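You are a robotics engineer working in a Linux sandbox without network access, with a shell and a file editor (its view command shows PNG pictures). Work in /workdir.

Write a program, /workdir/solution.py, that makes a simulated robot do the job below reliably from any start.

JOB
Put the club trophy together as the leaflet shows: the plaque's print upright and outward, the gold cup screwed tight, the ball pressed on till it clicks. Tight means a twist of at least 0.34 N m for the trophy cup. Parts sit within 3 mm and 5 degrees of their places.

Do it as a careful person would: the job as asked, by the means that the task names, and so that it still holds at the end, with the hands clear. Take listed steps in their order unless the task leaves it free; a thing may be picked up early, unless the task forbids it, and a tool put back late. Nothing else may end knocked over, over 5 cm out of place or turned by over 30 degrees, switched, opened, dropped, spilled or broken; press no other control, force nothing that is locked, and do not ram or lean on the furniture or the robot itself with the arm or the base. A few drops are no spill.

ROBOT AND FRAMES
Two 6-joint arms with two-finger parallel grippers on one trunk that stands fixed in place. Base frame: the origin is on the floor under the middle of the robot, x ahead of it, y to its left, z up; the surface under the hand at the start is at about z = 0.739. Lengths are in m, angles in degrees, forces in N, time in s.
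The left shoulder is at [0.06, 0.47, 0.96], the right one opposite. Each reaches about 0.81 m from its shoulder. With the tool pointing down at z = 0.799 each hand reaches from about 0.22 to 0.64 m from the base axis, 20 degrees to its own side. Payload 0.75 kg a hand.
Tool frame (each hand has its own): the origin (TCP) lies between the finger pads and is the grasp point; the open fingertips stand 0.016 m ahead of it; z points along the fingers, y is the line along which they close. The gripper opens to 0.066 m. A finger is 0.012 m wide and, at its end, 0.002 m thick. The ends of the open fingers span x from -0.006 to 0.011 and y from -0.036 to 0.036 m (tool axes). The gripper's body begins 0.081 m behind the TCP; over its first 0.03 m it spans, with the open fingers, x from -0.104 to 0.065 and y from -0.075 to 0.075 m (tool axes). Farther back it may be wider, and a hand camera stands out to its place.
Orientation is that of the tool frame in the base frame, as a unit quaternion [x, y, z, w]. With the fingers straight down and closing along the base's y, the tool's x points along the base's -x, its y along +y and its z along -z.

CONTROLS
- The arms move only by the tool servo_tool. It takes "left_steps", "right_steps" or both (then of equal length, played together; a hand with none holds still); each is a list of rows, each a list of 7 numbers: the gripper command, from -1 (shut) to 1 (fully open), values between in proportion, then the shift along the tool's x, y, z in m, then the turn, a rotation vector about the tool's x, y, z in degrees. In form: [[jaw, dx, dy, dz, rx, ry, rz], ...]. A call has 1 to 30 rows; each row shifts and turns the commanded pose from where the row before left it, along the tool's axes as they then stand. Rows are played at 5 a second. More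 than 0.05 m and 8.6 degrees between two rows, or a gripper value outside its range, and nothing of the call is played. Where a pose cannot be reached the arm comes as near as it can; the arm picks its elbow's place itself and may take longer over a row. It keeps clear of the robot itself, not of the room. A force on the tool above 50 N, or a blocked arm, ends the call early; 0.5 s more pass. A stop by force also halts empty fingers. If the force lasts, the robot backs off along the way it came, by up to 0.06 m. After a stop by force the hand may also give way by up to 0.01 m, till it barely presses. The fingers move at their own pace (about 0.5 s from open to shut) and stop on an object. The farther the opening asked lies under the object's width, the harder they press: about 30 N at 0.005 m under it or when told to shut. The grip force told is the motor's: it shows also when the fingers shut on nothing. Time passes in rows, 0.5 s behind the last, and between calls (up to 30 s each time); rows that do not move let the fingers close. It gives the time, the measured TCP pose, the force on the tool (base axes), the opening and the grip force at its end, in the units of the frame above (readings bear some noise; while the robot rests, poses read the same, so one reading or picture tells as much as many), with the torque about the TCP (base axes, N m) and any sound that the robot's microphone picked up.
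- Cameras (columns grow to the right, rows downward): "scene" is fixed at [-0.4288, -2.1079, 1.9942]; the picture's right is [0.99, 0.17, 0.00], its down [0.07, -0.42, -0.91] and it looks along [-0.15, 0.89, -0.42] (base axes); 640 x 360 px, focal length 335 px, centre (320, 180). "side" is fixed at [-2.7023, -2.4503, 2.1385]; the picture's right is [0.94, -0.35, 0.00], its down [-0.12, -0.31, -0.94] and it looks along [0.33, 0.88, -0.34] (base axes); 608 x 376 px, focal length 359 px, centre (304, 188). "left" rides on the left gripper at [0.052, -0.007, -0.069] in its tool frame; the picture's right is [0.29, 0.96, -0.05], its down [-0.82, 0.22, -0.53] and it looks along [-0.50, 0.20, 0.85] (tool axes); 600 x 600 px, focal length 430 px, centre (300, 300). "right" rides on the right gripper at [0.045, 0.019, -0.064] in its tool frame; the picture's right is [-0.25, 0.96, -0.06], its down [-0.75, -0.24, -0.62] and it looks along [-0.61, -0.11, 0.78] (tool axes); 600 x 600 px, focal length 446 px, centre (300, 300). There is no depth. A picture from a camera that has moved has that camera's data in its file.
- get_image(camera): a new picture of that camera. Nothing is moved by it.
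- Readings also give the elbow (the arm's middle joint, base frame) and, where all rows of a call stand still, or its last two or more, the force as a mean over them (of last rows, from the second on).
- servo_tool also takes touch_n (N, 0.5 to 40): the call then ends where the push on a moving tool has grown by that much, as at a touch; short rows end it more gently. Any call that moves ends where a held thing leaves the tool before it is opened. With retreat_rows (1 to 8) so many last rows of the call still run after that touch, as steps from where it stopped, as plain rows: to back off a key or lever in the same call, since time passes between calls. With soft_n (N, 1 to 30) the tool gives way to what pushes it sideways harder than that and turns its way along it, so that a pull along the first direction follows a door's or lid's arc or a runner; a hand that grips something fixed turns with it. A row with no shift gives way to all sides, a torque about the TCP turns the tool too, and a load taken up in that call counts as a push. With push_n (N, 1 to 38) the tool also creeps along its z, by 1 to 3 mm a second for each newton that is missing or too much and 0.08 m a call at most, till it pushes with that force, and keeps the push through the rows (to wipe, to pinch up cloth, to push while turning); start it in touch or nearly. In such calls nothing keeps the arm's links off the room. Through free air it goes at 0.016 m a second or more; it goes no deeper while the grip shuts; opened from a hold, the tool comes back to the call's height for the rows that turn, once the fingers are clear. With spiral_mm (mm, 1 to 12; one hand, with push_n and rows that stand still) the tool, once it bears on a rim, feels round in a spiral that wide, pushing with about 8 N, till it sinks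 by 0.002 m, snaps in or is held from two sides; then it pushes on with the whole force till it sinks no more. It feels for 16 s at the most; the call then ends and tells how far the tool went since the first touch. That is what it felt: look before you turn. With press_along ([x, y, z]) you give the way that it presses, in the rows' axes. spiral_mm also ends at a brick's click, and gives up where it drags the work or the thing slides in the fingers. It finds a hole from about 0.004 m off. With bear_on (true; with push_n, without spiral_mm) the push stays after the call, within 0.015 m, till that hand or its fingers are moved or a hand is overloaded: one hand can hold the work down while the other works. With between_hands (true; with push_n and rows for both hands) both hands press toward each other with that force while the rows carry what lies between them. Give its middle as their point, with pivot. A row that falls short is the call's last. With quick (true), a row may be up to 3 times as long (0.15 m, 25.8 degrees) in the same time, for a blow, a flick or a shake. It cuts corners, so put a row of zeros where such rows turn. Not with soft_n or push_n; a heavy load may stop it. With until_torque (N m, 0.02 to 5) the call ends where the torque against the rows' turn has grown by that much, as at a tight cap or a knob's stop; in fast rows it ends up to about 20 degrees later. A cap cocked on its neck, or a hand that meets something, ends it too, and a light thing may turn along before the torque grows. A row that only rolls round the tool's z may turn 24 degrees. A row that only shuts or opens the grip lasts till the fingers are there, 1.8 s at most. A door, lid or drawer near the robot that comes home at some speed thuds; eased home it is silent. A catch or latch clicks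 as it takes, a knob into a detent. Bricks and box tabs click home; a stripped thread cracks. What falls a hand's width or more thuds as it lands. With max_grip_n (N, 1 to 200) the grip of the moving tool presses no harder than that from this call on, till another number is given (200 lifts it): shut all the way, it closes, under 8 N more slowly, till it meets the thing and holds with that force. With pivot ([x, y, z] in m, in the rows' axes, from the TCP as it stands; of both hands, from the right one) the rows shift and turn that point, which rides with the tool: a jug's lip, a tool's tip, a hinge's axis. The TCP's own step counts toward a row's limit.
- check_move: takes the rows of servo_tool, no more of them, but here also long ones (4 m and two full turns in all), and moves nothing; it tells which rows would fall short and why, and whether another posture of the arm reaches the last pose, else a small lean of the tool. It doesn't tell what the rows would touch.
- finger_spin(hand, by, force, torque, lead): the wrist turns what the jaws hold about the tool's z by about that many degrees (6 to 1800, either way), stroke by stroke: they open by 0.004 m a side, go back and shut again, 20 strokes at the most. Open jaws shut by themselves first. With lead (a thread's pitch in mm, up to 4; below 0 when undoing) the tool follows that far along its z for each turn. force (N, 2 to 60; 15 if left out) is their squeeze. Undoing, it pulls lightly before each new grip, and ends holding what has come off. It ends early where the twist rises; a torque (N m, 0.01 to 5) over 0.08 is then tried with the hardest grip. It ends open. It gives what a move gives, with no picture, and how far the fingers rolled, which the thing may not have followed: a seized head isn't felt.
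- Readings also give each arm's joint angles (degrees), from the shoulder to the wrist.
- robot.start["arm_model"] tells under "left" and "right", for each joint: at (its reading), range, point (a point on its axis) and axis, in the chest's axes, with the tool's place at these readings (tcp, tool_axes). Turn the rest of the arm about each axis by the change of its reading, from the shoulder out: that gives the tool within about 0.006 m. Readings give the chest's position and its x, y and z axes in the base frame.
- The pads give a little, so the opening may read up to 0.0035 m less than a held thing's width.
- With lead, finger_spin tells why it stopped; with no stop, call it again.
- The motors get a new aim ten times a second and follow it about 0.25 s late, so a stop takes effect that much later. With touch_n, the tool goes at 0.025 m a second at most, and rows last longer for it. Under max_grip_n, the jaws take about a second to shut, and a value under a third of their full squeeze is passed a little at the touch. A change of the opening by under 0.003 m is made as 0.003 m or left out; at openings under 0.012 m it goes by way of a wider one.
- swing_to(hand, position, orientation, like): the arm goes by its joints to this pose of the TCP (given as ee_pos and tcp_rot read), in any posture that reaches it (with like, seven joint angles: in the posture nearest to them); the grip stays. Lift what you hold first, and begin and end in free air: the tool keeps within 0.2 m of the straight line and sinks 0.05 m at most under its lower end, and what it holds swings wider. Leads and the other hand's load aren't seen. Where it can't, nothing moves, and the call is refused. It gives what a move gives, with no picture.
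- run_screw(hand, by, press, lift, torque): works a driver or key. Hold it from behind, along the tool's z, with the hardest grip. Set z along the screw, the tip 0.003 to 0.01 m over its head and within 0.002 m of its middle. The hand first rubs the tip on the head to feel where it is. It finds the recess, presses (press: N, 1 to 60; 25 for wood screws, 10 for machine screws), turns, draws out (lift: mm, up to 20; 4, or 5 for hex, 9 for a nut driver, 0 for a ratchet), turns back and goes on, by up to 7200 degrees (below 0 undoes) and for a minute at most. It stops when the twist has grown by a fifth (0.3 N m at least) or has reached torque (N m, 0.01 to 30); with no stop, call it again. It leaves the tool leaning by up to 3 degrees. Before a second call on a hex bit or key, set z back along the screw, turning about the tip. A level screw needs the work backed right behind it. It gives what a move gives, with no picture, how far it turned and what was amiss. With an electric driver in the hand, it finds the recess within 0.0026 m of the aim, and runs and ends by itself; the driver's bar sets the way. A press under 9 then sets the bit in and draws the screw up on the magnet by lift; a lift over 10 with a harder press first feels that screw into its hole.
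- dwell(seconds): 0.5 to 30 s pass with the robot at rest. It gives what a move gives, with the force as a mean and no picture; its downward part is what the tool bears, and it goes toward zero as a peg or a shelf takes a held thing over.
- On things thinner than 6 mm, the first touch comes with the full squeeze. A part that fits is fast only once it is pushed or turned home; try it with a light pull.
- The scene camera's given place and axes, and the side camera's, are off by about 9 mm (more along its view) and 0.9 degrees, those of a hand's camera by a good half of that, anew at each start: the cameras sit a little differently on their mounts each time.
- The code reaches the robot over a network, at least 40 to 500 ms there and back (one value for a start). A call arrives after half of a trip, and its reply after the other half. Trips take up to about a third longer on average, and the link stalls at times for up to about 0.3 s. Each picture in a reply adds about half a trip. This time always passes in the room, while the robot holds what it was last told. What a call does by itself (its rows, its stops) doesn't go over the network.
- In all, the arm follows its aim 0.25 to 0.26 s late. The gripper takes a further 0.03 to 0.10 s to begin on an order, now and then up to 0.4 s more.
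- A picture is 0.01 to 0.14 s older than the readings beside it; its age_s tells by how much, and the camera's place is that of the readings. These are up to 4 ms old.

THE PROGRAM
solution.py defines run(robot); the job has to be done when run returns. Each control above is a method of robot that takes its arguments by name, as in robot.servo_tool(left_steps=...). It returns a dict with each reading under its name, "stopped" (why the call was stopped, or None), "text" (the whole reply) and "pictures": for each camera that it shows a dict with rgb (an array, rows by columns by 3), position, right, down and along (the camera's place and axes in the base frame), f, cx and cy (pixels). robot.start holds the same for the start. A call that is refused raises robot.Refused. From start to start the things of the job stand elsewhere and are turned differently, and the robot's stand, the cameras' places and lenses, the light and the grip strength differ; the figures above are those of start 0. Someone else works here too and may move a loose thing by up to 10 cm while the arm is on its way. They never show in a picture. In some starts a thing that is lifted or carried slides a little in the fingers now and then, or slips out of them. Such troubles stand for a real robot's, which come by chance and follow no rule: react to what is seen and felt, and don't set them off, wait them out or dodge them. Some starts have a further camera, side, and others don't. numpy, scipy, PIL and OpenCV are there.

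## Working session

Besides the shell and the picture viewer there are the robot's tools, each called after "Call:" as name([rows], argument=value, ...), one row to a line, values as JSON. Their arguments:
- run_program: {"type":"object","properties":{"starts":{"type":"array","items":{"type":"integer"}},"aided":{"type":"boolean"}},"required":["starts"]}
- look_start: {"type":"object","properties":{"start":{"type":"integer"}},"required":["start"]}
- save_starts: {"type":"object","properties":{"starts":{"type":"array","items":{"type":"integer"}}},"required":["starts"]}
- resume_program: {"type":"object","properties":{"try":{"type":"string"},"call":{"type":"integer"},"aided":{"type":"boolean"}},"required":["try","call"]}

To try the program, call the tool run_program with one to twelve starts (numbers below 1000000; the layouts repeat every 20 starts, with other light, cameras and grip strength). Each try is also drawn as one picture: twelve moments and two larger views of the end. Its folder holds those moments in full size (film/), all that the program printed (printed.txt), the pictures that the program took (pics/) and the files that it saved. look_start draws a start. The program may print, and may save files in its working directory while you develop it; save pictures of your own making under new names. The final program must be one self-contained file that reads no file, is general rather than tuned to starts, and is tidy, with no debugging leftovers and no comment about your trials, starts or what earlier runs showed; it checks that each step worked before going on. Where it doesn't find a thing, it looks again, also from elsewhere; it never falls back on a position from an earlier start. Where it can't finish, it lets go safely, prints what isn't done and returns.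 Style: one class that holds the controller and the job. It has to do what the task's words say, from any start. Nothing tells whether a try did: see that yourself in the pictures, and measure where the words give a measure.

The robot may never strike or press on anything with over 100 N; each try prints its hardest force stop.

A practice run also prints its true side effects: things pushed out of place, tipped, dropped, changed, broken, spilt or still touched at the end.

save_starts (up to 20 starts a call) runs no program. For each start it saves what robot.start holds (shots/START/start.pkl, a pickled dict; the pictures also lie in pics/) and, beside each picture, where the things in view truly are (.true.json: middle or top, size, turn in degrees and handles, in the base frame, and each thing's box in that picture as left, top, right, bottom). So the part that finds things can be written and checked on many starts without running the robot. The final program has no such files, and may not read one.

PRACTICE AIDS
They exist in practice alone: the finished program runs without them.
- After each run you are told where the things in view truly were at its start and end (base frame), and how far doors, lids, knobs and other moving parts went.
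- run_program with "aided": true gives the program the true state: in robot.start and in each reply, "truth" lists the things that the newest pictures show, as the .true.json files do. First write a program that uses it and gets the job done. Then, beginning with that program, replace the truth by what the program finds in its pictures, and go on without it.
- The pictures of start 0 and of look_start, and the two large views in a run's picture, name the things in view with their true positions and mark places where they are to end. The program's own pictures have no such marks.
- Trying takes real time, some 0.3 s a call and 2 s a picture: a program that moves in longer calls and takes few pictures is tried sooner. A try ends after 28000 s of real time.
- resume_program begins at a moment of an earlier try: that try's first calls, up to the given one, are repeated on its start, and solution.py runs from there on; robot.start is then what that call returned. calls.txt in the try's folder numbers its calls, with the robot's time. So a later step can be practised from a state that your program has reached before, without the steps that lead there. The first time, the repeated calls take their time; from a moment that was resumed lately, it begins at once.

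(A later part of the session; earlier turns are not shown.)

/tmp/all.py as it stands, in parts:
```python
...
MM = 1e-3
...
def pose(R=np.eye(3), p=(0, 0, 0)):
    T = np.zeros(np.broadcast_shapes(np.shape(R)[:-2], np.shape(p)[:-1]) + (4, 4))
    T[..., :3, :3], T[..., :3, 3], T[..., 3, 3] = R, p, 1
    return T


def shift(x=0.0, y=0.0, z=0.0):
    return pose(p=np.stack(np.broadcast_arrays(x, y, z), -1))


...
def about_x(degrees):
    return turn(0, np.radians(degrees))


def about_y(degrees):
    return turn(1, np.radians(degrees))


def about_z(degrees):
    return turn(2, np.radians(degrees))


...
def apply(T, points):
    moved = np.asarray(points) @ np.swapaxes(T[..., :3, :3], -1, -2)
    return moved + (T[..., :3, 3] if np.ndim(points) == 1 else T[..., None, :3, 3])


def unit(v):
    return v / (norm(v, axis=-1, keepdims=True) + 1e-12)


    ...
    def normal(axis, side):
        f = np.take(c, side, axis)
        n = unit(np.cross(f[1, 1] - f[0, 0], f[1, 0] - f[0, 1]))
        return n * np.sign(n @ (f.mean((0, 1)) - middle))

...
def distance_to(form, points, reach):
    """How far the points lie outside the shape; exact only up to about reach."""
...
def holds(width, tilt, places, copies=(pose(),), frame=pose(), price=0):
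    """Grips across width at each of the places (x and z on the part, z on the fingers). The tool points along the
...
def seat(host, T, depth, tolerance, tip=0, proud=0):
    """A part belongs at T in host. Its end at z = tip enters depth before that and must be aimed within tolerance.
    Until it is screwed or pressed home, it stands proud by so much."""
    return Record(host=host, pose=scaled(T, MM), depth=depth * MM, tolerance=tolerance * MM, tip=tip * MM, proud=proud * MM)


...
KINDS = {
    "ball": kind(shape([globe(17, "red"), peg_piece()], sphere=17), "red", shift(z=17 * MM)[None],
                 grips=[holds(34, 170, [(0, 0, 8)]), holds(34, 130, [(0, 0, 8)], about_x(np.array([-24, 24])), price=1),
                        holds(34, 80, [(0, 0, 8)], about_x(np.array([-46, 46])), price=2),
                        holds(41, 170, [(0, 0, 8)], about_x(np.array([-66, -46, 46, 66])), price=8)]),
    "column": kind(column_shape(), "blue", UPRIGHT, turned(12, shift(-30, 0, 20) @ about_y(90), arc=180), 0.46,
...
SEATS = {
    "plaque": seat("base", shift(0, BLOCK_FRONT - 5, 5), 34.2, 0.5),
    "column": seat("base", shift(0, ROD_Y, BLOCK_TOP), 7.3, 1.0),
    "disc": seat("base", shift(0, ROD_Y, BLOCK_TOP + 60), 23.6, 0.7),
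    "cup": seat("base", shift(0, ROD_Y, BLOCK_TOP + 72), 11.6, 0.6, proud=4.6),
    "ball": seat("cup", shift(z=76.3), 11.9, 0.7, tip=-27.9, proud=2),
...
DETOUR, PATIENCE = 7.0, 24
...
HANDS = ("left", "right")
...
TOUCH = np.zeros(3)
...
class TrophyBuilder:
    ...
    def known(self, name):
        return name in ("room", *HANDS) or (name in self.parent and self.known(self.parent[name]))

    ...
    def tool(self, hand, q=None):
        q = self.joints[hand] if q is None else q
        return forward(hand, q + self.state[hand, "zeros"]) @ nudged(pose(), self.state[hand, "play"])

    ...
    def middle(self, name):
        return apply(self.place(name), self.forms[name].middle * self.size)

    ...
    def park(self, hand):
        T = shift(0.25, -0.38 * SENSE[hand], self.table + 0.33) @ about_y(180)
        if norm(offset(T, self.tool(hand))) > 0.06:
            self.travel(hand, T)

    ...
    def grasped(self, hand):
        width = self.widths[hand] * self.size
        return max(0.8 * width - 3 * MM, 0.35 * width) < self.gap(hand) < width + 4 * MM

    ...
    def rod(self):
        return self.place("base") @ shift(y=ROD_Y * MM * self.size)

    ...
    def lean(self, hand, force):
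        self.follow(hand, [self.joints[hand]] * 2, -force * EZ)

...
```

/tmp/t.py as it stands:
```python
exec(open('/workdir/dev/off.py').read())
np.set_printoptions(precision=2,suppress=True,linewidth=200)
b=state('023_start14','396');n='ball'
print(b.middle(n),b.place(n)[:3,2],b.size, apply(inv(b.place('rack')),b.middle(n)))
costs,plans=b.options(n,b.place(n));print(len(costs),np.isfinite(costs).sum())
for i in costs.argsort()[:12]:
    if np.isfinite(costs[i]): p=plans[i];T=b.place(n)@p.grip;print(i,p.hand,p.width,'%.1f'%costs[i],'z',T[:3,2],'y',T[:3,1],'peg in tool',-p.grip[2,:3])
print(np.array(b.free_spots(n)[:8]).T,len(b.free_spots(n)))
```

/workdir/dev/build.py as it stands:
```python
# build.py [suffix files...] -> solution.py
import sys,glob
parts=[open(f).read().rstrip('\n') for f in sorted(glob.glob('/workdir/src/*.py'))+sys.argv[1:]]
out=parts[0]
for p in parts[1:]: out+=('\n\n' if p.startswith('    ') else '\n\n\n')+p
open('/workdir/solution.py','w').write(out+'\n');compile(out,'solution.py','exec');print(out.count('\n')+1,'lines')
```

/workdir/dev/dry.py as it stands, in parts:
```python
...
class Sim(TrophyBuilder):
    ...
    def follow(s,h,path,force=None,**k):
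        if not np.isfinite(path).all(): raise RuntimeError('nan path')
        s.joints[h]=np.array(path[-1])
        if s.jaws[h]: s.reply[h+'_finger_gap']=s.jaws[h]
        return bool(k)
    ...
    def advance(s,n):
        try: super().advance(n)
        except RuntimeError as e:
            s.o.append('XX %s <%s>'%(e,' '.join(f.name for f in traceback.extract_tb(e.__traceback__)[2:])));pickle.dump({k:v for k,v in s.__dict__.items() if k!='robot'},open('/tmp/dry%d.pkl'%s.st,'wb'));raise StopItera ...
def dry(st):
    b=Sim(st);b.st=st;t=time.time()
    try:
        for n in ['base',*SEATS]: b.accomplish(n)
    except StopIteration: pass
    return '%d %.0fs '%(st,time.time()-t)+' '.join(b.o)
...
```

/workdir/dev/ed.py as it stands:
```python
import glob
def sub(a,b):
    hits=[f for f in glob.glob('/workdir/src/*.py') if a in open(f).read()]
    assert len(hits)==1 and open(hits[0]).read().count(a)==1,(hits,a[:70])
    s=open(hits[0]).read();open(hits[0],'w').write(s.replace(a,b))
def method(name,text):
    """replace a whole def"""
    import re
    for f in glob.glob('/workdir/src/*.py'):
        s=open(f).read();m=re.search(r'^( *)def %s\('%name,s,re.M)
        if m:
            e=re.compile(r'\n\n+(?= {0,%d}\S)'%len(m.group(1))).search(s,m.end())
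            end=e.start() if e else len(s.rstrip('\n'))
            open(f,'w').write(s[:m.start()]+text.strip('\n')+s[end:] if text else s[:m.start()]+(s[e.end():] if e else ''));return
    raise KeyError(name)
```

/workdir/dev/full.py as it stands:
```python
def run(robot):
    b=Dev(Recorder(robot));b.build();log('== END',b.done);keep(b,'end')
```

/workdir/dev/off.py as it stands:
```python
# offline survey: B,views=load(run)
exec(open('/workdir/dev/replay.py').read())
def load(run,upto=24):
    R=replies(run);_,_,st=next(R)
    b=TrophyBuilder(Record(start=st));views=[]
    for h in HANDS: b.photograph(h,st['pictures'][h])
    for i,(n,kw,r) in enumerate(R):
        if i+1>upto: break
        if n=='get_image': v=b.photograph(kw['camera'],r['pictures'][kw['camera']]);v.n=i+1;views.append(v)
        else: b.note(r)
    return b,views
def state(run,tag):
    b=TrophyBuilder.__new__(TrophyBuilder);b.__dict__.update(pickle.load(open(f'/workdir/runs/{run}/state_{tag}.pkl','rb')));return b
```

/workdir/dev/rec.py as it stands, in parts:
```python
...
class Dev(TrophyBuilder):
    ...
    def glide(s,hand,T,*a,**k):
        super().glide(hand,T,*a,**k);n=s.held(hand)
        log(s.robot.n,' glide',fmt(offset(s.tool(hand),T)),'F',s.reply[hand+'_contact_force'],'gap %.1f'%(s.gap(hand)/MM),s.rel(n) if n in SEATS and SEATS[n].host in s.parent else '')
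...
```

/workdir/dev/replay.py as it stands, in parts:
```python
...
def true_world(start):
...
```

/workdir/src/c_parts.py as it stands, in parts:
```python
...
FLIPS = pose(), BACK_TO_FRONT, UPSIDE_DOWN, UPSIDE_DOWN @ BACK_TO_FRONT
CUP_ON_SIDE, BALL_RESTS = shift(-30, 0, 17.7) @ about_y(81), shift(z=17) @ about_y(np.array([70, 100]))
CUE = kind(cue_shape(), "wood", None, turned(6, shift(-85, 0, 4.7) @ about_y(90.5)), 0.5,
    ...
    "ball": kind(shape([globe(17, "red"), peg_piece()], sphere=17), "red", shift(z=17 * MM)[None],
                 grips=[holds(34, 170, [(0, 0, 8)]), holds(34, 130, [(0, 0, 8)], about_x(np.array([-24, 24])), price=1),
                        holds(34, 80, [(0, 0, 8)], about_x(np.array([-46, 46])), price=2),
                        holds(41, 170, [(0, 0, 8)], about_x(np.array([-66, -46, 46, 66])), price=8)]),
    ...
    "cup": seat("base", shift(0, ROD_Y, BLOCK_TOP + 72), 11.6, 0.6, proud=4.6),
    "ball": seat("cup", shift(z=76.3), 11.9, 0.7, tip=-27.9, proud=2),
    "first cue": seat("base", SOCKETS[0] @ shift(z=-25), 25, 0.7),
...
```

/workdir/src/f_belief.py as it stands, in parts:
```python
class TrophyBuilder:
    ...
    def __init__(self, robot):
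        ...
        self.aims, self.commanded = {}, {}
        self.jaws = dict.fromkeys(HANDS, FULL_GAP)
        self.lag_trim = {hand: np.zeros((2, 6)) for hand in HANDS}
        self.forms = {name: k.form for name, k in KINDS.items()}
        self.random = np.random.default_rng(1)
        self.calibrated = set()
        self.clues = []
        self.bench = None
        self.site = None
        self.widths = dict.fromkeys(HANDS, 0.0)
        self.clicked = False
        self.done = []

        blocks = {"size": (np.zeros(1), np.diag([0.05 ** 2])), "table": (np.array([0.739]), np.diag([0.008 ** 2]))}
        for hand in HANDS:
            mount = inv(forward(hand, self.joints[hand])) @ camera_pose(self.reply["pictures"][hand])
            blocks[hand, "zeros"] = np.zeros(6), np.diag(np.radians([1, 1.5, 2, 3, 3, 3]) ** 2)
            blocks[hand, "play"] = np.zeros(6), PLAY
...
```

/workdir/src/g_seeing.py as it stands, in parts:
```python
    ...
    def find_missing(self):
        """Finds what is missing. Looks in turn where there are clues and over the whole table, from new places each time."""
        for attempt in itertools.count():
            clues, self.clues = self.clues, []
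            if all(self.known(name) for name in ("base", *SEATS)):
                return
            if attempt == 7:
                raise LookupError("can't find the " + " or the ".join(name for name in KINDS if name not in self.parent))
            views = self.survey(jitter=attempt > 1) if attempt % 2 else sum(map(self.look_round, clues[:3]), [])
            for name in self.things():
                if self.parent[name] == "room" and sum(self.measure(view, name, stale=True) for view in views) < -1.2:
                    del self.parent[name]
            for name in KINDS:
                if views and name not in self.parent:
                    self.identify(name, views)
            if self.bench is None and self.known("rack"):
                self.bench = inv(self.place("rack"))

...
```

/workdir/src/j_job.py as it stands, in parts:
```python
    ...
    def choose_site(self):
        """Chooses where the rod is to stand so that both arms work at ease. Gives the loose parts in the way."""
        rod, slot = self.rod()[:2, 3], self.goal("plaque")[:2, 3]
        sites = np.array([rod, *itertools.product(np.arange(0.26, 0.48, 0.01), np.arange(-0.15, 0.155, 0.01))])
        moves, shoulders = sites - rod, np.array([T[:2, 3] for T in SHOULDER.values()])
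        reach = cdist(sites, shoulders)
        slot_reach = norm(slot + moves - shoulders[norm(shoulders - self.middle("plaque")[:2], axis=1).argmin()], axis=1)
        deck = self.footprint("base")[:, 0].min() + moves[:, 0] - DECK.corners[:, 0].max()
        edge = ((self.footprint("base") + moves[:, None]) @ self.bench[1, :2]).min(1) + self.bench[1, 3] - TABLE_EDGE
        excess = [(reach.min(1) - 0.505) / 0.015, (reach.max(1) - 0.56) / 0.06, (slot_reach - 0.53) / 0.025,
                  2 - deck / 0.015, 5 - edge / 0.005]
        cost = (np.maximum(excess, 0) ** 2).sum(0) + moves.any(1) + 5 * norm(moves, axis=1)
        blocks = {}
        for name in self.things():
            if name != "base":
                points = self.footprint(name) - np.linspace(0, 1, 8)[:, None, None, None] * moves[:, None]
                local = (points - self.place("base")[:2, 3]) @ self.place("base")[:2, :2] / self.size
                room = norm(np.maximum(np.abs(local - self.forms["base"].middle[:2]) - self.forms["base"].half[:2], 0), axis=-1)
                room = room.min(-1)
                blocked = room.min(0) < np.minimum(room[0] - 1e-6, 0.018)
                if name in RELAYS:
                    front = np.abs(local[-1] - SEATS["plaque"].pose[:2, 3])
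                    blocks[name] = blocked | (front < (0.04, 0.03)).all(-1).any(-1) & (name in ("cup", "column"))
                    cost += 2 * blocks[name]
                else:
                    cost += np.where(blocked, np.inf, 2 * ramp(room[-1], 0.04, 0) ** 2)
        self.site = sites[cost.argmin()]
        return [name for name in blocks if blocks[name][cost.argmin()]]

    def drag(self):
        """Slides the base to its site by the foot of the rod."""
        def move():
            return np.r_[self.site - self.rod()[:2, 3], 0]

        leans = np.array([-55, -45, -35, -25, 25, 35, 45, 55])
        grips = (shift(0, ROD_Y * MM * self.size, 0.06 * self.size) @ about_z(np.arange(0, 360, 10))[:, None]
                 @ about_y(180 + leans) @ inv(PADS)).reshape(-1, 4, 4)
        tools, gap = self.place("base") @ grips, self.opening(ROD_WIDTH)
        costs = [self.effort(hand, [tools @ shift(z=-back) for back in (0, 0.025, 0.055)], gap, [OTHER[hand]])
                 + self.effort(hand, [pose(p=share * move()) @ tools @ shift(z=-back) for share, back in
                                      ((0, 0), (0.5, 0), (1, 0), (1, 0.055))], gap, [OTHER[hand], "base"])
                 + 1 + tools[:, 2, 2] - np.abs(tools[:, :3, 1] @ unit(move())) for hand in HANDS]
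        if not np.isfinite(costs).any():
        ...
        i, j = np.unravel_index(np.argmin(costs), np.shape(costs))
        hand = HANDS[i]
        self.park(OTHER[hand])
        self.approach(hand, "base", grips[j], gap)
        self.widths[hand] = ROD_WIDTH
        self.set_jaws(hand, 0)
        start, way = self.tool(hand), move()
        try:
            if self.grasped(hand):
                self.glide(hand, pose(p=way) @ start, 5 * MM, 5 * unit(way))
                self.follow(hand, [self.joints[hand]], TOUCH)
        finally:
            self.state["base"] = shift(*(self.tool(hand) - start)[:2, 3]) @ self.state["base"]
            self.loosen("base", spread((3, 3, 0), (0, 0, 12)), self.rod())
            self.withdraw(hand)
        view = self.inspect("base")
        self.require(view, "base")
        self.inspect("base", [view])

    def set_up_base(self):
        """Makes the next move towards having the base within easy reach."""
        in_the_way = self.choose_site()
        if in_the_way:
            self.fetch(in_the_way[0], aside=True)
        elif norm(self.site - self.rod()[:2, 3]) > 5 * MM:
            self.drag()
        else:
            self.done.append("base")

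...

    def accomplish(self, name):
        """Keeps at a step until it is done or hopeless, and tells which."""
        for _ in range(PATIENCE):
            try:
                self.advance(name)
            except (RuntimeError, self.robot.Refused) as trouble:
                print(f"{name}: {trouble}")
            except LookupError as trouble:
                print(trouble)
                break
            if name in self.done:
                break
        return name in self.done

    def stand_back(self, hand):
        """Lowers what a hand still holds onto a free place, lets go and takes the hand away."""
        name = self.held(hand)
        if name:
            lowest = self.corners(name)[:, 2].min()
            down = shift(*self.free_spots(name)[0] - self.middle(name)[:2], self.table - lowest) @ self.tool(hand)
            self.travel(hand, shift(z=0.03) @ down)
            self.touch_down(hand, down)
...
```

View /tmp/m.png

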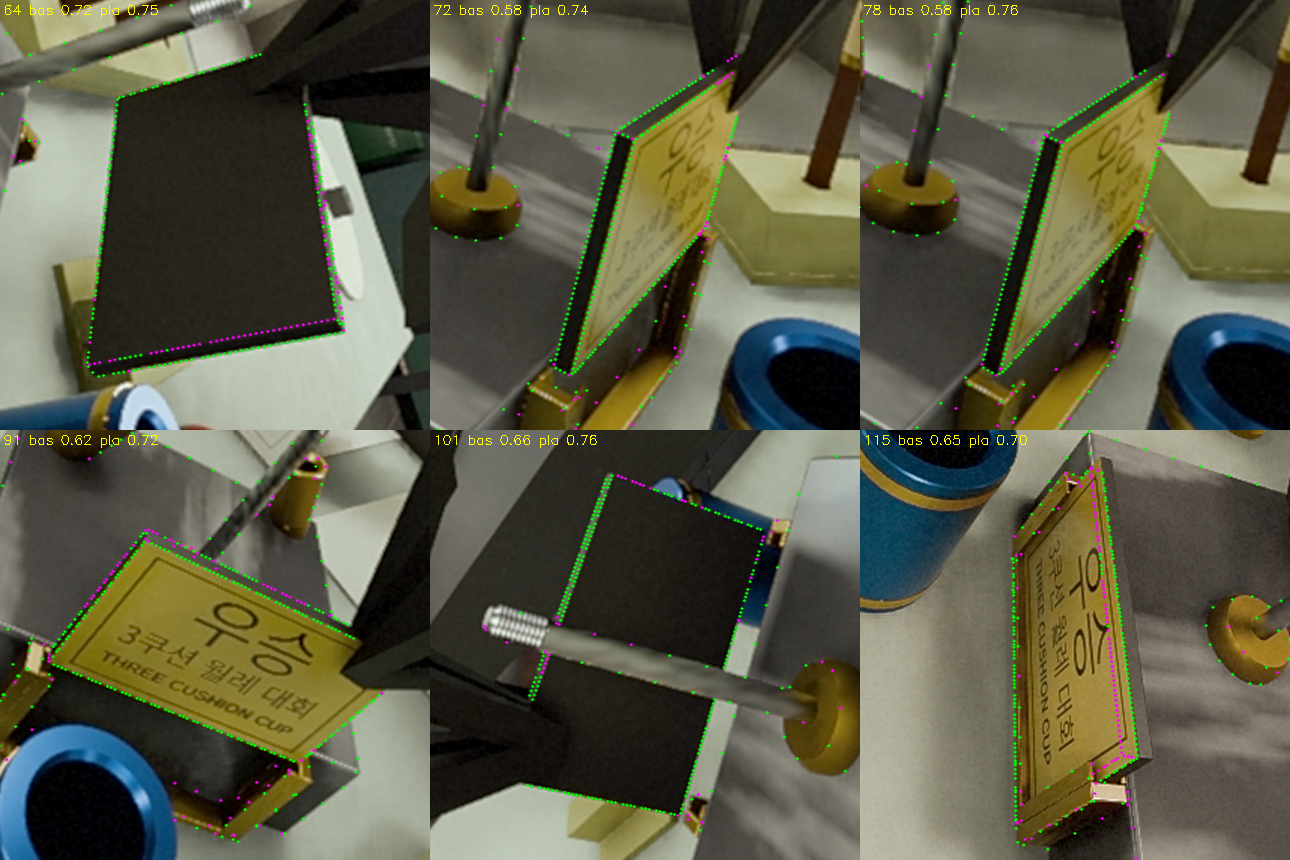

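```bash
cd /workdir && cp -r src /tmp/src_023 && cat > /tmp/e.py <<'E'
exec(open('/workdir/dev/ed.py').read())
sub("""            if self.grasped(hand):
                self.glide(hand, pose(p=way) @ start, 5 * MM, 5 * unit(way))
                self.follow(hand, [self.joints[hand]], TOUCH)
""","""            for force in (5, 9, 13):
                if self.grasped(hand) and (self.tool(hand) - start)[:3, 3] @ unit(way) < norm(way) - 3 * MM:
                    self.glide(hand, pose(p=way) @ start, 5 * MM, force * unit(way))
            self.lean(hand, 0)
""")
sub("elif norm(self.site - self.rod()[:2, 3]) > 5 * MM:","elif norm(self.site - self.rod()[:2, 3]) > MM:")
sub("+ moves.any(1) + 5 * norm(moves, axis=1)","+ (1 + self.drags ** 2) * moves.any(1) + 5 * norm(moves, axis=1)")
sub("""        self.site = None
""","""        self.site, self.drags = None, 0
""")
sub("""        leans = np.array([-55, -45,""","""        self.drags += 1
        leans = np.array([-55, -45,""")
sub("""holds(34, 170, [(0, 0, 8)]), holds(34, 130, [(0, 0, 8)], about_x(np.array([-24, 24])), price=1),
                        holds(34, 80,""","""holds(34, 180, [(0, 0, 8)]), holds(34, 180, [(0, 0, 8)], about_x(np.array([-22, 22])), price=1),
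                        holds(34, 110,""")
sub("about_y(np.array([70, 100]))","about_y(np.array([70, 100, 135]))")
sub('seat("cup", shift(z=76.3), 11.9, 0.7, tip=-27.9, proud=2)','seat("cup", shift(z=77.2), 11, 0.7, tip=-27.9, proud=1.6)')
method('accomplish','''
    def accomplish(self, name):
        """Keeps at a step until it is done or hopeless, and tells which. If no move is possible, it looks again."""
        stuck = 0
        for _ in range(PATIENCE):
            began = self.reply["t"]
            try:
                self.advance(name)
            except (RuntimeError, self.robot.Refused) as trouble:
                print(f"{name}: {trouble}")
                if self.reply["t"] == began:
                    stuck += 1
                    if self.parent.get(name) == "room":
                        self.forget(name)
            except LookupError as trouble:
                print(trouble)
                break
            if name in self.done or stuck == 4:
                break
        return name in self.done
''')
method('lose','''
    def forget(self, name):
        self.clues = [self.middle(name)]
        del self.parent[name]

    def lose(self, name):
        self.forget(name)
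        raise RuntimeError(f"the {name} isn't where it was")
''')
sub("""            if all(self.known(name) for name in ("base", *SEATS)):
                return""","""            if all(self.known(name) for name in (("base", *SEATS) if self.done else KINDS)):
                return""")
E
python /tmp/e.py; python dev/build.py dev/rec.py dev/full.py; python /tmp/t.py | head -8; grep -c "found? stand room" runs/023*/log.txt runs/020*/log.txt; cat dev/dry.py | head -60
```

```text
2081 lines
[ 0.38 -0.29  0.76] [ 0.76  0.34 -0.56] 0.9671799603730336 [-0.01 -0.04  0.02]
594 3
400 right 0.034 5.4 z [ 0.49 -0.14 -0.86] y [ 0.1  -0.97  0.21] peg in tool [-0.46  0.37 -0.8 ]
402 right 0.034 6.9 z [ 0.48  0.07 -0.88] y [-0.19 -0.97 -0.18] peg in tool [-0.32  0.37 -0.87]
331 right 0.034 8.4 z [ 0.5   0.35 -0.79] y [ 0.21 -0.93 -0.28] peg in tool [-0.34 -0.   -0.94]
[[ 0.29  0.25  0.33  0.37  0.33  0.37  0.33  0.33]
 [-0.16 -0.16 -0.2  -0.28 -0.16 -0.16 -0.4  -0.36]] 51
runs/023_start0/log.txt:1
runs/023_start1/log.txt:1
runs/023_start14/log.txt:1
runs/023_start19/log.txt:1
runs/023_start2/log.txt:1
runs/023_start3/log.txt:1
runs/023_start4/log.txt:1
runs/023_start5/log.txt:1
runs/020_start0/log.txt:1
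runs/020_start10/log.txt:1
runs/020_start11/log.txt:1
runs/020_start7/log.txt:1
# kinematic dry run of the planning: dry.py starts...
exec(open('/workdir/dev/off.py').read())
import traceback
class Sim(TrophyBuilder):
    def __init__(s,st):
        d=pickle.load(open(f'/workdir/shots/{st%40}/start.pkl','rb'));super().__init__(Record(start=d,Refused=ZeroDivisionError));s.o=[];s.rng=np.random.default_rng(st)
        k,tz,W=true_world(st%40);s.state['size']=np.log([k]);s.state['table']=np.array([tz])
        for n in KINDS: s.suppose(n,W[n],spread(1,1))
        s.bench=inv(W['rack']);s.forms['ball']=GLOBE;s.forms['plaque']=BLANK
        for h in HANDS: s.park(h)
    def photograph(s,h,p=None): return Record(hand=h,joints=dict(s.joints))
    def measure(s,*a,**k): return 1.
    def anchor(s,h): pass
    def command(s,*a): pass
    def assume(s,*a): pass
    def follow(s,h,path,force=None,**k):
        if not np.isfinite(path).all(): raise RuntimeError('nan path')
        s.joints[h]=np.array(path[-1])
        if s.jaws[h]: s.reply[h+'_finger_gap']=s.jaws[h]
        return bool(k)
    def set_jaws(s,h,g): s.jaws[h]=g;s.reply[h+'_finger_gap']=g or s.widths[h]*s.size
    def find_peg(s):
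        v=s.inspect('ball');s.inspect('ball',[v]);s.forms['ball']=KINDS['ball'].form
        s.state['ball'][:3,:3]=(about_z(s.rng.uniform(0,360))@about_y(70 if any('peg' in x for x in s.o) else __import__('ds').truth(s.st%20)['ball']['tilt']))[:3,:3];s.o.append('peg%.1f'%-s.state['ball'][2,2])
    def read_print(s,v): s.forms['plaque']=KINDS['plaque'].form
    def twist(s,h): return 1
    def screw(s): super().screw();s.state['cup']=scaled(SEATS['cup'].pose,s.size)
    def press(s): s.clicked=True;super().press();s.state['ball']=scaled(SEATS['ball'].pose,s.size)
    def pick(s,n,p): s.o.append('%s:%s%.1f'%(n[:3],p.hand[0],s.handling(p.hand,n,s.place(n),p.grip[None],p.width)[0][0]+100*(p.width==41*MM)));super().pick(n,p)
    def insert(s,h,n):
        s.o.append('>%.1f'%s.leaving(h,n,s.goal(n),True)[0]);super().insert(h,n);s.state[n]=scaled(SEATS[n].pose@shift(z=SEATS[n].proud),s.size)
    def put_down(s,h,n): s.o.append('DOWN');super().put_down(h,n);s.state[n][2,3]+=.003
    def hand_over(s,h,n): s.o.append('OVER');super().hand_over(h,n)
    def drag(s): s.o.append('drag%.0f%s'%(norm(s.site-s.rod()[:2,3])/MM,s.site));super().drag()
    def advance(s,n):
        try: super().advance(n)
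        except RuntimeError as e:
            s.o.append('XX %s <%s>'%(e,' '.join(f.name for f in traceback.extract_tb(e.__traceback__)[2:])));pickle.dump({k:v for k,v in s.__dict__.items() if k!='robot'},open('/tmp/dry%d.pkl'%s.st,'wb'));raise StopIteration
def dry(st):
    b=Sim(st);b.st=st;t=time.time()
    try:
        for n in ['base',*SEATS]: b.accomplish(n)
    except StopIteration: pass
    return '%d %.0fs '%(st,time.time()-t)+' '.join(b.o)
if __name__=='__main__':
    import multiprocessing as mp
    for r in mp.Pool(2).imap(dry,map(int,sys.argv[1:])): print(r,flush=True)
```

```bash
cd /workdir && cat > /tmp/t2.py <<'E'
exec(open('/workdir/dev/off.py').read())
np.set_printoptions(precision=2,suppress=True,linewidth=200)
for st in range(20):
    k,tz,W=true_world(st);B=inv(W['rack']);y=lambda T:np.degrees(np.arctan2(T[1,0],T[0,0]))
    print(st,'%.2f'%k,'robot',B[:2,3],'%.0f'%y(B),*['%s %s'%(n[:3],(B@W[n])[:2,3]) for n in ('base','column','disc','cup','ball')])
E
python /tmp/t2.py | sed -E 's/ +/ /g; s/\[ /[/g'; sed -n '/^def true_world/,$p' dev/replay.py | head -30
```

```text
0 0.97 robot [-0.27 -0.54] 86 bas [-0.23 0. ] col [-0.35 -0.14] dis [-0.38 -0.07] cup [-0.47 0.01] bal [-0.15 -0.12]
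1 1.07 robot [-0.35 -0.45] 94 bas [-0.17 -0.08] col [-0.62 -0.09] dis [-0.52 -0.1 ] cup [-0.38 -0.05] bal [0.12 -0.01]
2 1.08 robot [-0.23 -0.49] 85 bas [-0.21 -0.03] col [-0.24 -0.17] dis [-0.4 0.01] cup [-0.5 -0.14] bal [-0.1 -0.18]
3 0.99 robot [-0.35 -0.39] 85 bas [-0.41 -0.03] col [-0.14 -0.1 ] dis [-0.51 -0.11] cup [-0.27 -0.06] bal [0.08 -0.09]
4 0.98 robot [-0.28 -0.45] 86 bas [-0.2 -0.01] col [-0.36 -0.08] dis [-0.24 -0.18] cup [-0.46 0.01] bal [-0.14 -0.19]
5 1.07 robot [-0.21 -0.41] 83 bas [-0.26 -0.01] col [-0.15 -0.15] dis [-0.49 -0.05] cup [-0.38 -0.13] bal [-0.01 -0.19]
6 1.04 robot [-0.21 -0.41] 94 bas [-0.23 -0.05] col [-0.52 -0.07] dis [-0.31 -0.18] cup [-0.43 -0.18] bal [-0.06 -0.18]
7 1.03 robot [-0.31 -0.53] 85 bas [-0.29 -0.09] col [-0.46 -0.1 ] dis [-0.47 -0.18] cup [-0.62 -0.09] bal [-0. -0.07]
8 0.97 robot [-0.27 -0.54] 94 bas [-0.23 -0.13] col [-0.4 -0.09] dis [-0.49 -0.14] cup [-0.38 0.03] bal [-0.03 -0.19]
9 1.06 robot [-0.27 -0.41] 95 bas [-0.22 -0.03] col [-0.4 -0.04] dis [-0.27 -0.16] cup [-0.57 -0.03] bal [-0.11 -0.05]
10 1.01 robot [-0.26 -0.53] 97 bas [-0.27 -0.06] col [-0.47 0.02] dis [-0.5 -0.19] cup [-0.52 -0.09] bal [0.15 0. ]
11 1.00 robot [-0.28 -0.38] 94 bas [-0.37 -0.09] col [-0.5 -0.08] dis [-0.46 0.01] cup [-0.13 -0. ] bal [0.1 -0.05]
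12 0.99 robot [-0.3 -0.51] 92 bas [-0.29 -0.1 ] col [-0.48 0. ] dis [-0.55 -0.14] cup [-0.45 -0.08] bal [-0.01 -0.18]
13 0.95 robot [-0.18 -0.51] 94 bas [-0.26 -0.04] col [-0.35 -0.17] dis [-0.59 -0.09] cup [-0.37 -0.06] bal [-0.01 -0.19]
14 0.97 robot [-0.3 -0.43] 91 bas [-0.29 -0.07] col [-0.62 -0.19] dis [-0.53 -0.01] cup [-0.4 -0.02] bal [-0.01 -0.04]
15 1.05 robot [-0.27 -0.4 ] 94 bas [-0.2 -0.12] col [-0.48 -0.06] dis [-0.58 -0.07] cup [-0.33 -0.07] bal [0.03 -0.11]
16 1.01 robot [-0.23 -0.51] 89 bas [-0.29 -0.04] col [-0.33 -0.18] dis [-0.56 -0.19] cup [-0.42 -0.18] bal [0.09 0.06]
17 0.96 robot [-0.18 -0.52] 85 bas [-0.21 -0.04] col [-0.4 -0.01] dis [-0.38 -0.15] cup [-0.24 -0.18] bal [-0.04 -0.06]
18 1.03 robot [-0.24 -0.45] 86 bas [-0.18 -0.03] col [-0.35 -0.01] dis [-0.38 -0.13] cup [-0.59 -0.09] bal [-0.05 -0.19]
19 1.06 robot [-0.22 -0.41] 86 bas [-0.2 -0.1] col [-0.52 0.01] dis [-0.35 -0.03] cup [-0.57 -0.13] bal [-0.12 0.05]
def true_world(start):
    import ds
    T=ds.truth(start if start<40 else start%20);U={**ds.truth(start%20+20),**ds.truth(start%20)};T.update({k:U[k] for k in U if k[:3]=='cue' or k not in T});s=np.mean([T['base']['size'][0]/.13,T['cue0']['size'][2]/.17]);tz=T['base']['foot_top_z'][0]
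    W={k:shift(*t['centre'][:2],t['foot_top_z'][0])@about_z(t['yaw']) for k,t in T.items()}
    W['base']=W['base']@shift(0,.005*s);W['stand']=W['plaque']@shift(z=-.005*s);W['rack']=W['cue1']@shift(z=-.005*s)
    W['first cue'],W['second cue']=W['cue0'],W['cue1']
    if 'ball' in T: W['ball'][2,3]=tz+.017*s
    return s,tz,W
```

```bash
cd /workdir && python - <<'E'
s=open('dev/dry.py').read()
s=s.replace("class Sim(","""def random_world(st):
    g=np.random.default_rng(st);k=g.uniform(.95,1.08);tz=.739
    bx=g.uniform(-.38,-.17)
    R=inv(shift(np.clip(bx+g.normal(0,.06),-.35,-.18),g.uniform(-.54,-.38),-tz)@about_z(g.uniform(83,97)))
    W=dict(rack=pose(),stand=shift(-.03,-.13),plaque=shift(-.03,-.13,.005*k));W['first cue']=shift(-.055*k,0,.005*k);W['second cue']=shift(0,0,.005*k)
    while 1:
        W['base']=shift(bx,g.uniform(-.13,0))@about_z(g.uniform(0,360));c=apply(W['base'],KINDS['base'].form.corners*k)
        if c[:,0].max()<-.09 and c[:,1].max()<.075: break
    for n,r,lo,hi,gap in (('column',.02,(-.62,-.19),(-.13,.03),.04),('disc',.027,(-.62,-.19),(-.13,.03),.04),('cup',.026,(-.62,-.19),(-.13,.03),.04),('ball',.017,(-.15,-.19),(.15,.06),.003)):
        while 1:
            p=np.r_[g.uniform(lo,hi),.017]
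            if all(k*distance_to(KINDS[o].form,apply(inv(T),p[None])/k,1)[0]>r*k+(.04 if o=='base' else gap) for o,T in W.items()): break
        W[n]=shift(p[0],p[1],.017*k*(n=='ball'))
    return k,tz,{n:R@T for n,T in W.items()}
class Sim(""",1)
s=s.replace("k,tz,W=true_world(st%40)","k,tz,W=true_world(st%40) if st<1000 else random_world(st)")
s=s.replace("""        s.joints[h]=np.array(path[-1])
""","""        s.joints[h]=np.array(path[-1]);s.aims[h]=s.joints[h];s.reply['t']+=1
""").replace("        for h in HANDS: s.park(h)","        s.aims=dict(s.joints)\n        for h in HANDS: s.park(h)")
s=s.replace("""        s.state['ball'][:3,:3]=(about_z""","""        if not any('peg' in x for x in s.o): s.state['ball'][:3,:3]=(about_z""")
s=s.replace("mp.Pool(2)","mp.Pool(int(__import__('os').environ.get('N',2)))")
open('dev/dry.py','w').write(s)
E
head -8 dev/replay.py | cut -c1-200; python dev/dry.py 14 1000; (N=1 nice python dev/dry.py $(seq 1001 1120) > /tmp/dry.txt 2>&1 &)
```

```text
# offline helpers: load the sources, replay a run's replies
import glob,pickle,sys,time,os
os.environ['OMP_NUM_THREADS']=os.environ['OPENBLAS_NUM_THREADS']='1'
sys.path.insert(0,'/workdir/dev')
_src='\n\n'.join(open(f).read() for f in sorted(glob.glob('/workdir/src/*.py')));open('/tmp/all.py','w').write(_src)
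exec(compile(_src,'/tmp/all.py','exec'))
cv2.setNumThreads(1)
np.set_printoptions(precision=2,suppress=True,linewidth=220)
14 30s drag45[ 0.32 -0.04] pla:r0.0 >1.5 col:l0.0 >0.0 dis:l0.0 >0.0 cup:l0.0 >0.0 peg0.5 bal:r103.9 DOWN bal:r1.5 >0.5 fir:r0.1 >0.4 sec:r0.0 >0.0
1000 12s drag46[0.36 0.05] pla:r0.0 >1.3 col:l0.0 >0.0 dis:l0.0 >0.0 cup:l0.0 >0.0 peg-0.4 XX no hand can take the ball <fetch>
```

Call:
run_program(starts=[2,6,8,9,12,13,14,15,16,17,18,30], aided=true)

```text
start 2: the program ran to its end; ended at 1112 s after 591 calls; force stops 0; side effects: none; picture: runs/024_start2/film.png
truly, at the start (base frame, m): trophy base middle [0.458, 0.028, 0.805], turned 176.0 degrees; model cue middle [0.505, -0.126, 0.836], turned -85.0 degrees; model cue middle [0.51, -0.185, 0.836], turned -85.0 degrees; trophy column middle [0.323, 0.04, 0.772], turned -84.0 degrees; marble disc middle [0.48, 0.216, 0.746], turned -178.0 degrees; plaque middle [0.378, -0.165, 0.772], turned -85.0 degrees; trophy cup middle [0.33, 0.298, 0.772], turned 8.0 degrees; ball finial middle [0.322, -0.105, 0.76], turned 125.0 degrees; trophy leaflet middle [0.66, 0.315, 0.863], turned -85.0 degrees; wiring chart middle [0.693, -0.135, 0.863], turned 95.0 degrees
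truly, at the end (base frame, m): trophy base middle [0.345, -0.038, 0.805], turned -174.0 degrees; model cue middle [0.361, -0.071, 0.87], turned -6.0 degrees; model cue middle [0.339, -0.093, 0.87], turned -141.0 degrees; trophy column middle [0.344, -0.028, 0.814], turned 7.0 degrees; marble disc middle [0.345, -0.029, 0.853], turned -111.0 degrees; plaque middle [0.339, 0.024, 0.772], turned -174.0 degrees; trophy cup middle [0.344, -0.028, 0.892], turned -116.0 degrees; ball finial middle [0.344, -0.028, 0.937], turned -132.0 degrees
The trophy is put together.

start 6: the program ran to its end; ended at 1239 s after 552 calls; force stops 0; side effects: none; picture: runs/024_start6/film.png
truly, at the start (base frame, m): trophy base middle [0.365, -0.009, 0.801], turned 13.0 degrees; model cue middle [0.398, -0.183, 0.831], turned -94.0 degrees; model cue middle [0.394, -0.24, 0.831], turned -94.0 degrees; trophy column middle [0.362, 0.287, 0.769], turned 54.0 degrees; marble disc middle [0.234, 0.086, 0.744], turned -3.0 degrees; plaque middle [0.266, -0.202, 0.769], turned -94.0 degrees; trophy cup middle [0.249, 0.202, 0.769], turned 119.0 degrees; ball finial middle [0.223, -0.164, 0.758], turned 82.0 degrees; trophy leaflet middle [0.626, 0.228, 0.873], turned -95.0 degrees; wiring chart middle [0.582, -0.217, 0.873], turned 86.0 degrees
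truly, at the end (base frame, m): trophy base middle [0.308, -0.02, 0.801], turned 4.0 degrees; model cue middle [0.295, 0.014, 0.864], turned -164.0 degrees; model cue middle [0.317, 0.034, 0.864], turned -89.0 degrees; trophy column middle [0.309, -0.03, 0.81], turned 33.0 degrees; marble disc middle [0.31, -0.029, 0.848], turned 145.0 degrees; plaque middle [0.313, -0.079, 0.769], turned 4.0 degrees; trophy cup middle [0.309, -0.029, 0.885], turned -163.0 degrees; ball finial middle [0.309, -0.03, 0.929], turned -94.0 degrees; polisher leaflet middle [0.564, -0.553, 0.873], turned -4.0 degrees; wiring chart middle [0.582, -0.217, 0.873], turned 86.0 degrees
cup: the cup isn't where it was
The trophy is put together.

start 8: the program ran to its end; ended at 894 s after 484 calls; force stops 0; side effects: none; picture: runs/024_start8/film.png
truly, at the start (base frame, m): trophy base middle [0.397, -0.069, 0.797], turned -113.0 degrees; model cue middle [0.52, -0.257, 0.824], turned -94.0 degrees; model cue middle [0.516, -0.31, 0.824], turned -94.0 degrees; trophy column middle [0.458, 0.092, 0.766], turned -27.0 degrees; marble disc middle [0.413, 0.189, 0.743], turned -52.0 degrees; plaque middle [0.388, -0.272, 0.766], turned -94.0 degrees; trophy cup middle [0.569, 0.063, 0.766], turned -103.0 degrees; ball finial middle [0.333, -0.271, 0.751], turned 147.0 degrees; wiring chart middle [0.704, -0.287, 0.867], turned 86.0 degrees
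truly, at the end (base frame, m): trophy base middle [0.388, -0.078, 0.797], turned -115.0 degrees; model cue middle [0.422, -0.081, 0.855], turned 19.0 degrees; model cue middle [0.428, -0.109, 0.855], turned -168.0 degrees; trophy column middle [0.38, -0.075, 0.805], turned 7.0 degrees; marble disc middle [0.38, -0.075, 0.84], turned 22.0 degrees; plaque middle [0.338, -0.054, 0.766], turned -115.0 degrees; trophy cup middle [0.38, -0.074, 0.875], turned -10.0 degrees; ball finial middle [0.38, -0.074, 0.915], turned -56.0 degrees
The trophy is put together.

start 9: the program ran to its end; ended at 928 s after 494 calls; force stops 0; side effects: none; picture: runs/024_start9/film.png
truly, at the start (base frame, m): trophy base middle [0.37, -0.088, 0.801], turned -107.0 degrees; model cue middle [0.387, -0.251, 0.831], turned -95.0 degrees; model cue middle [0.381, -0.309, 0.831], turned -95.0 degrees; trophy column middle [0.375, 0.095, 0.767], turned -71.0 degrees; marble disc middle [0.247, -0.025, 0.742], turned 91.0 degrees; plaque middle [0.255, -0.267, 0.767], turned -95.0 degrees; trophy cup middle [0.403, 0.26, 0.767], turned 153.0 degrees; ball finial middle [0.342, -0.195, 0.756], turned 109.0 degrees; wiring chart middle [0.57, -0.292, 0.86], turned 85.0 degrees; trophy leaflet middle [0.611, 0.134, 0.86], turned -94.0 degrees
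truly, at the end (base frame, m): trophy base middle [0.368, -0.09, 0.801], turned -110.0 degrees; model cue middle [0.405, -0.09, 0.864], turned 92.0 degrees; model cue middle [0.414, -0.12, 0.864], turned 27.0 degrees; trophy column middle [0.358, -0.086, 0.809], turned -127.0 degrees; marble disc middle [0.359, -0.086, 0.847], turned -119.0 degrees; plaque middle [0.311, -0.068, 0.767], turned -110.0 degrees; trophy cup middle [0.359, -0.086, 0.885], turned -38.0 degrees; ball finial middle [0.359, -0.087, 0.93], turned -96.0 degrees; wiring chart middle [0.57, -0.292, 0.86], turned 85.0 degrees
The trophy is put together.

start 12: the program ran to its end; ended at 1017 s after 504 calls; force stops 0; side effects: none; picture: runs/024_start12/film.png
truly, at the start (base frame, m): trophy base middle [0.409, -0.019, 0.81], turned 157.0 degrees; model cue middle [0.502, -0.259, 0.838], turned -92.0 degrees; model cue middle [0.5, -0.314, 0.838], turned -92.0 degrees; trophy column middle [0.52, 0.164, 0.779], turned -118.0 degrees; marble disc middle [0.377, 0.239, 0.755], turned -141.0 degrees; plaque middle [0.371, -0.279, 0.779], turned -92.0 degrees; trophy cup middle [0.439, 0.142, 0.779], turned -141.0 degrees; ball finial middle [0.321, -0.301, 0.763], turned -72.0 degrees; trophy leaflet middle [0.707, 0.143, 0.884], turned -92.0 degrees
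truly, at the end (base frame, m): trophy base middle [0.356, -0.097, 0.81], turned 152.0 degrees; model cue middle [0.351, -0.131, 0.87], turned -49.0 degrees; model cue middle [0.323, -0.137, 0.87], turned -64.0 degrees; trophy column middle [0.36, -0.088, 0.819], turned -57.0 degrees; marble disc middle [0.361, -0.089, 0.854], turned 124.0 degrees; plaque middle [0.383, -0.046, 0.779], turned 152.0 degrees; trophy cup middle [0.36, -0.089, 0.89], turned 117.0 degrees; ball finial middle [0.36, -0.089, 0.932], turned -92.0 degrees
The trophy is put together.

start 13: the program ran to its end; ended at 964 s after 499 calls; force stops 0; side effects: none; picture: runs/024_start13/film.png
truly, at the start (base frame, m): trophy base middle [0.472, 0.047, 0.79], turned -109.0 degrees; model cue middle [0.502, -0.162, 0.817], turned -94.0 degrees; model cue middle [0.498, -0.214, 0.817], turned -94.0 degrees; trophy column middle [0.358, 0.151, 0.76], turned -73.0 degrees; marble disc middle [0.453, 0.381, 0.737], turned 70.0 degrees; plaque middle [0.371, -0.174, 0.76], turned -94.0 degrees; trophy cup middle [0.464, 0.164, 0.76], turned 106.0 degrees; ball finial middle [0.309, -0.188, 0.746], turned 118.0 degrees; trophy leaflet middle [0.722, 0.234, 0.867], turned -94.0 degrees
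truly, at the end (base frame, m): trophy base middle [0.346, -0.043, 0.79], turned -114.0 degrees; model cue middle [0.379, -0.046, 0.847], turned -14.0 degrees; model cue middle [0.385, -0.072, 0.847], turned -166.0 degrees; trophy column middle [0.338, -0.04, 0.798], turned 129.0 degrees; marble disc middle [0.338, -0.039, 0.832], turned 148.0 degrees; plaque middle [0.297, -0.02, 0.76], turned -114.0 degrees; trophy cup middle [0.338, -0.039, 0.866], turned 9.0 degrees; ball finial middle [0.338, -0.04, 0.906], turned -113.0 degrees
base: the base isn't where it was
The trophy is put together.

start 14: the program ran to its end; ended at 300 s after 125 calls; force stops 0; side effects: none; picture: runs/024_start14/film.png
truly, at the start (base frame, m): trophy base middle [0.362, -0.022, 0.801], turned 15.0 degrees; model cue middle [0.421, -0.255, 0.828], turned -91.0 degrees; model cue middle [0.421, -0.308, 0.828], turned -91.0 degrees; trophy column middle [0.242, 0.314, 0.771], turned 77.0 degrees; marble disc middle [0.424, 0.226, 0.747], turned -100.0 degrees; plaque middle [0.291, -0.276, 0.771], turned -91.0 degrees; trophy cup middle [0.407, 0.096, 0.771], turned 137.0 degrees; ball finial middle [0.379, -0.294, 0.76], turned 24.0 degrees; trophy leaflet middle [0.62, 0.146, 0.868], turned -91.0 degrees; wiring chart middle [0.607, -0.275, 0.868], turned 89.0 degrees
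truly, at the end (base frame, m): trophy base middle [0.318, -0.031, 0.801], turned 16.0 degrees; model cue middle [0.421, -0.308, 0.828], turned -91.0 degrees; trophy column middle [0.222, 0.18, 0.761], turned 72.0 degrees; marble disc middle [0.424, 0.226, 0.747], turned -100.0 degrees; plaque middle [0.333, -0.084, 0.771], turned 16.0 degrees; trophy cup middle [0.407, 0.096, 0.771], turned 137.0 degrees; ball finial middle [0.379, -0.294, 0.76], turned 24.0 degrees
column: the column isn't where it was
column: no hand can take the column
column: no hand can take the column
column: no hand can take the column
column: no hand can take the column
column: no hand can take the column
column: no hand can take the column
column: no hand can take the column
column: no hand can take the column
Not done: column, disc, cup, ball, first cue, second cue

start 15: the program ran to its end; ended at 1139 s after 546 calls; force stops 0; side effects: none; picture: runs/024_start15/film.png
truly, at the start (base frame, m): trophy base middle [0.277, -0.082, 0.796], turned 166.0 degrees; model cue middle [0.385, -0.241, 0.826], turned -94.0 degrees; model cue middle [0.381, -0.299, 0.826], turned -94.0 degrees; trophy column middle [0.351, 0.187, 0.763], turned -89.0 degrees; marble disc middle [0.353, 0.288, 0.737], turned 101.0 degrees; plaque middle [0.253, -0.26, 0.763], turned -94.0 degrees; trophy cup middle [0.331, 0.039, 0.763], turned 30.0 degrees; ball finial middle [0.273, -0.324, 0.751], turned 173.0 degrees; wiring chart middle [0.569, -0.277, 0.867], turned 86.0 degrees; trophy leaflet middle [0.601, 0.152, 0.867], turned -94.0 degrees
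truly, at the end (base frame, m): trophy base middle [0.295, -0.087, 0.796], turned 157.0 degrees; model cue middle [0.293, -0.123, 0.859], turned 170.0 degrees; model cue middle [0.264, -0.132, 0.859], turned -102.0 degrees; trophy column middle [0.299, -0.079, 0.805], turned -153.0 degrees; marble disc middle [0.299, -0.078, 0.842], turned 177.0 degrees; plaque middle [0.319, -0.031, 0.763], turned 157.0 degrees; trophy cup middle [0.299, -0.078, 0.88], turned 104.0 degrees; ball finial middle [0.299, -0.078, 0.924], turned 117.0 degrees; wiring chart middle [0.569, -0.277, 0.867], turned 86.0 degrees
The trophy is put together.

start 16: the program ran to its end; ended at 1013 s after 524 calls; force stops 0; side effects: none; picture: runs/024_start16/film.png
truly, at the start (base frame, m): trophy base middle [0.475, 0.062, 0.794], turned 9.0 degrees; model cue middle [0.517, -0.167, 0.823], turned -89.0 degrees; model cue middle [0.517, -0.222, 0.823], turned -89.0 degrees; trophy column middle [0.331, 0.101, 0.762], turned 76.0 degrees; marble disc middle [0.318, 0.338, 0.738], turned 59.0 degrees; plaque middle [0.387, -0.194, 0.762], turned -89.0 degrees; trophy cup middle [0.333, 0.193, 0.762], turned 8.0 degrees; ball finial middle [0.574, -0.314, 0.747], turned -8.0 degrees; trophy leaflet middle [0.7, 0.245, 0.867], turned -89.0 degrees
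truly, at the end (base frame, m): trophy base middle [0.367, -0.055, 0.794], turned 1.0 degrees; model cue middle [0.356, -0.022, 0.854], turned -78.0 degrees; model cue middle [0.378, -0.004, 0.854], turned 14.0 degrees; trophy column middle [0.368, -0.064, 0.802], turned -2.0 degrees; marble disc middle [0.368, -0.064, 0.839], turned 150.0 degrees; plaque middle [0.369, -0.114, 0.762], turned 1.0 degrees; trophy cup middle [0.368, -0.064, 0.875], turned -86.0 degrees; ball finial middle [0.367, -0.064, 0.917], turned 156.0 degrees
The trophy is put together.

start 17: the program ran to its end; ended at 981 s after 523 calls; force stops 0; side effects: none; picture: runs/024_start17/film.png
truly, at the start (base frame, m): trophy base middle [0.471, 0.066, 0.797], turned -72.0 degrees; model cue middle [0.526, -0.082, 0.824], turned -85.0 degrees; model cue middle [0.53, -0.134, 0.824], turned -85.0 degrees; trophy column middle [0.481, 0.266, 0.767], turned -135.0 degrees; marble disc middle [0.345, 0.23, 0.743], turned -176.0 degrees; plaque middle [0.398, -0.116, 0.767], turned -85.0 degrees; trophy cup middle [0.33, 0.091, 0.767], turned 125.0 degrees; ball finial middle [0.47, -0.099, 0.752], turned 100.0 degrees
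truly, at the end (base frame, m): trophy base middle [0.353, 0.048, 0.797], turned -78.0 degrees; model cue middle [0.382, 0.065, 0.855], turned -129.0 degrees; model cue middle [0.403, 0.047, 0.855], turned 22.0 degrees; trophy column middle [0.344, 0.046, 0.805], turned -58.0 degrees; marble disc middle [0.344, 0.046, 0.84], turned 62.0 degrees; plaque middle [0.298, 0.037, 0.767], turned -78.0 degrees; trophy cup middle [0.344, 0.046, 0.875], turned -102.0 degrees; ball finial middle [0.344, 0.046, 0.915], turned 141.0 degrees
cup: the cup isn't where it was
The trophy is put together.

start 18: the program ran to its end; ended at 1030 s after 506 calls; force stops 0; side effects: none; picture: runs/024_start18/film.png
truly, at the start (base frame, m): trophy base middle [0.418, -0.035, 0.813], turned -107.0 degrees; model cue middle [0.462, -0.155, 0.842], turned -86.0 degrees; model cue middle [0.465, -0.212, 0.842], turned -86.0 degrees; trophy column middle [0.433, 0.134, 0.78], turned 65.0 degrees; plaque middle [0.333, -0.19, 0.78], turned -86.0 degrees; trophy cup middle [0.333, 0.375, 0.78], turned -106.0 degrees; ball finial middle [0.273, -0.171, 0.764], turned 67.0 degrees; trophy leaflet middle [0.626, 0.281, 0.874], turned -91.0 degrees; wiring chart middle [0.649, -0.165, 0.874], turned 94.0 degrees
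truly, at the end (base frame, m): trophy base middle [0.302, -0.043, 0.813], turned -118.0 degrees; model cue middle [0.337, -0.049, 0.875], turned 102.0 degrees; model cue middle [0.342, -0.078, 0.875], turned 18.0 degrees; trophy column middle [0.293, -0.039, 0.822], turned -61.0 degrees; marble disc middle [0.293, -0.039, 0.859], turned -66.0 degrees; plaque middle [0.249, -0.016, 0.78], turned -118.0 degrees; trophy cup middle [0.293, -0.039, 0.896], turned -131.0 degrees; ball finial middle [0.292, -0.039, 0.939], turned 177.0 degrees
The trophy is put together.

start 30: the program ran to its end; ended at 1081 s after 508 calls; force stops 0; side effects: none; picture: runs/024_start30/film.png
truly, at the start (base frame, m): trophy base middle [0.477, -0.041, 0.806], turned 123.0 degrees; model cue middle [0.502, -0.268, 0.835], turned -97.0 degrees; trophy column middle [0.571, 0.138, 0.774], turned -158.0 degrees; marble disc middle [0.368, 0.192, 0.75], turned 75.0 degrees; plaque middle [0.37, -0.278, 0.774], turned -97.0 degrees; trophy cup middle [0.469, 0.202, 0.774], turned 97.0 degrees; ball finial middle [0.482, -0.475, 0.764], turned -164.0 degrees
truly, at the end (base frame, m): trophy base middle [0.374, -0.109, 0.806], turned 103.0 degrees; model cue middle [0.345, -0.128, 0.867], turned -176.0 degrees; model cue middle [0.321, -0.11, 0.867], turned 82.0 degrees; trophy column middle [0.384, -0.108, 0.815], turned 142.0 degrees; marble disc middle [0.384, -0.107, 0.851], turned -90.0 degrees; plaque middle [0.431, -0.095, 0.774], turned 104.0 degrees; trophy cup middle [0.383, -0.107, 0.887], turned 136.0 degrees; ball finial middle [0.383, -0.108, 0.93], turned -106.0 degrees
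The trophy is put together.
```

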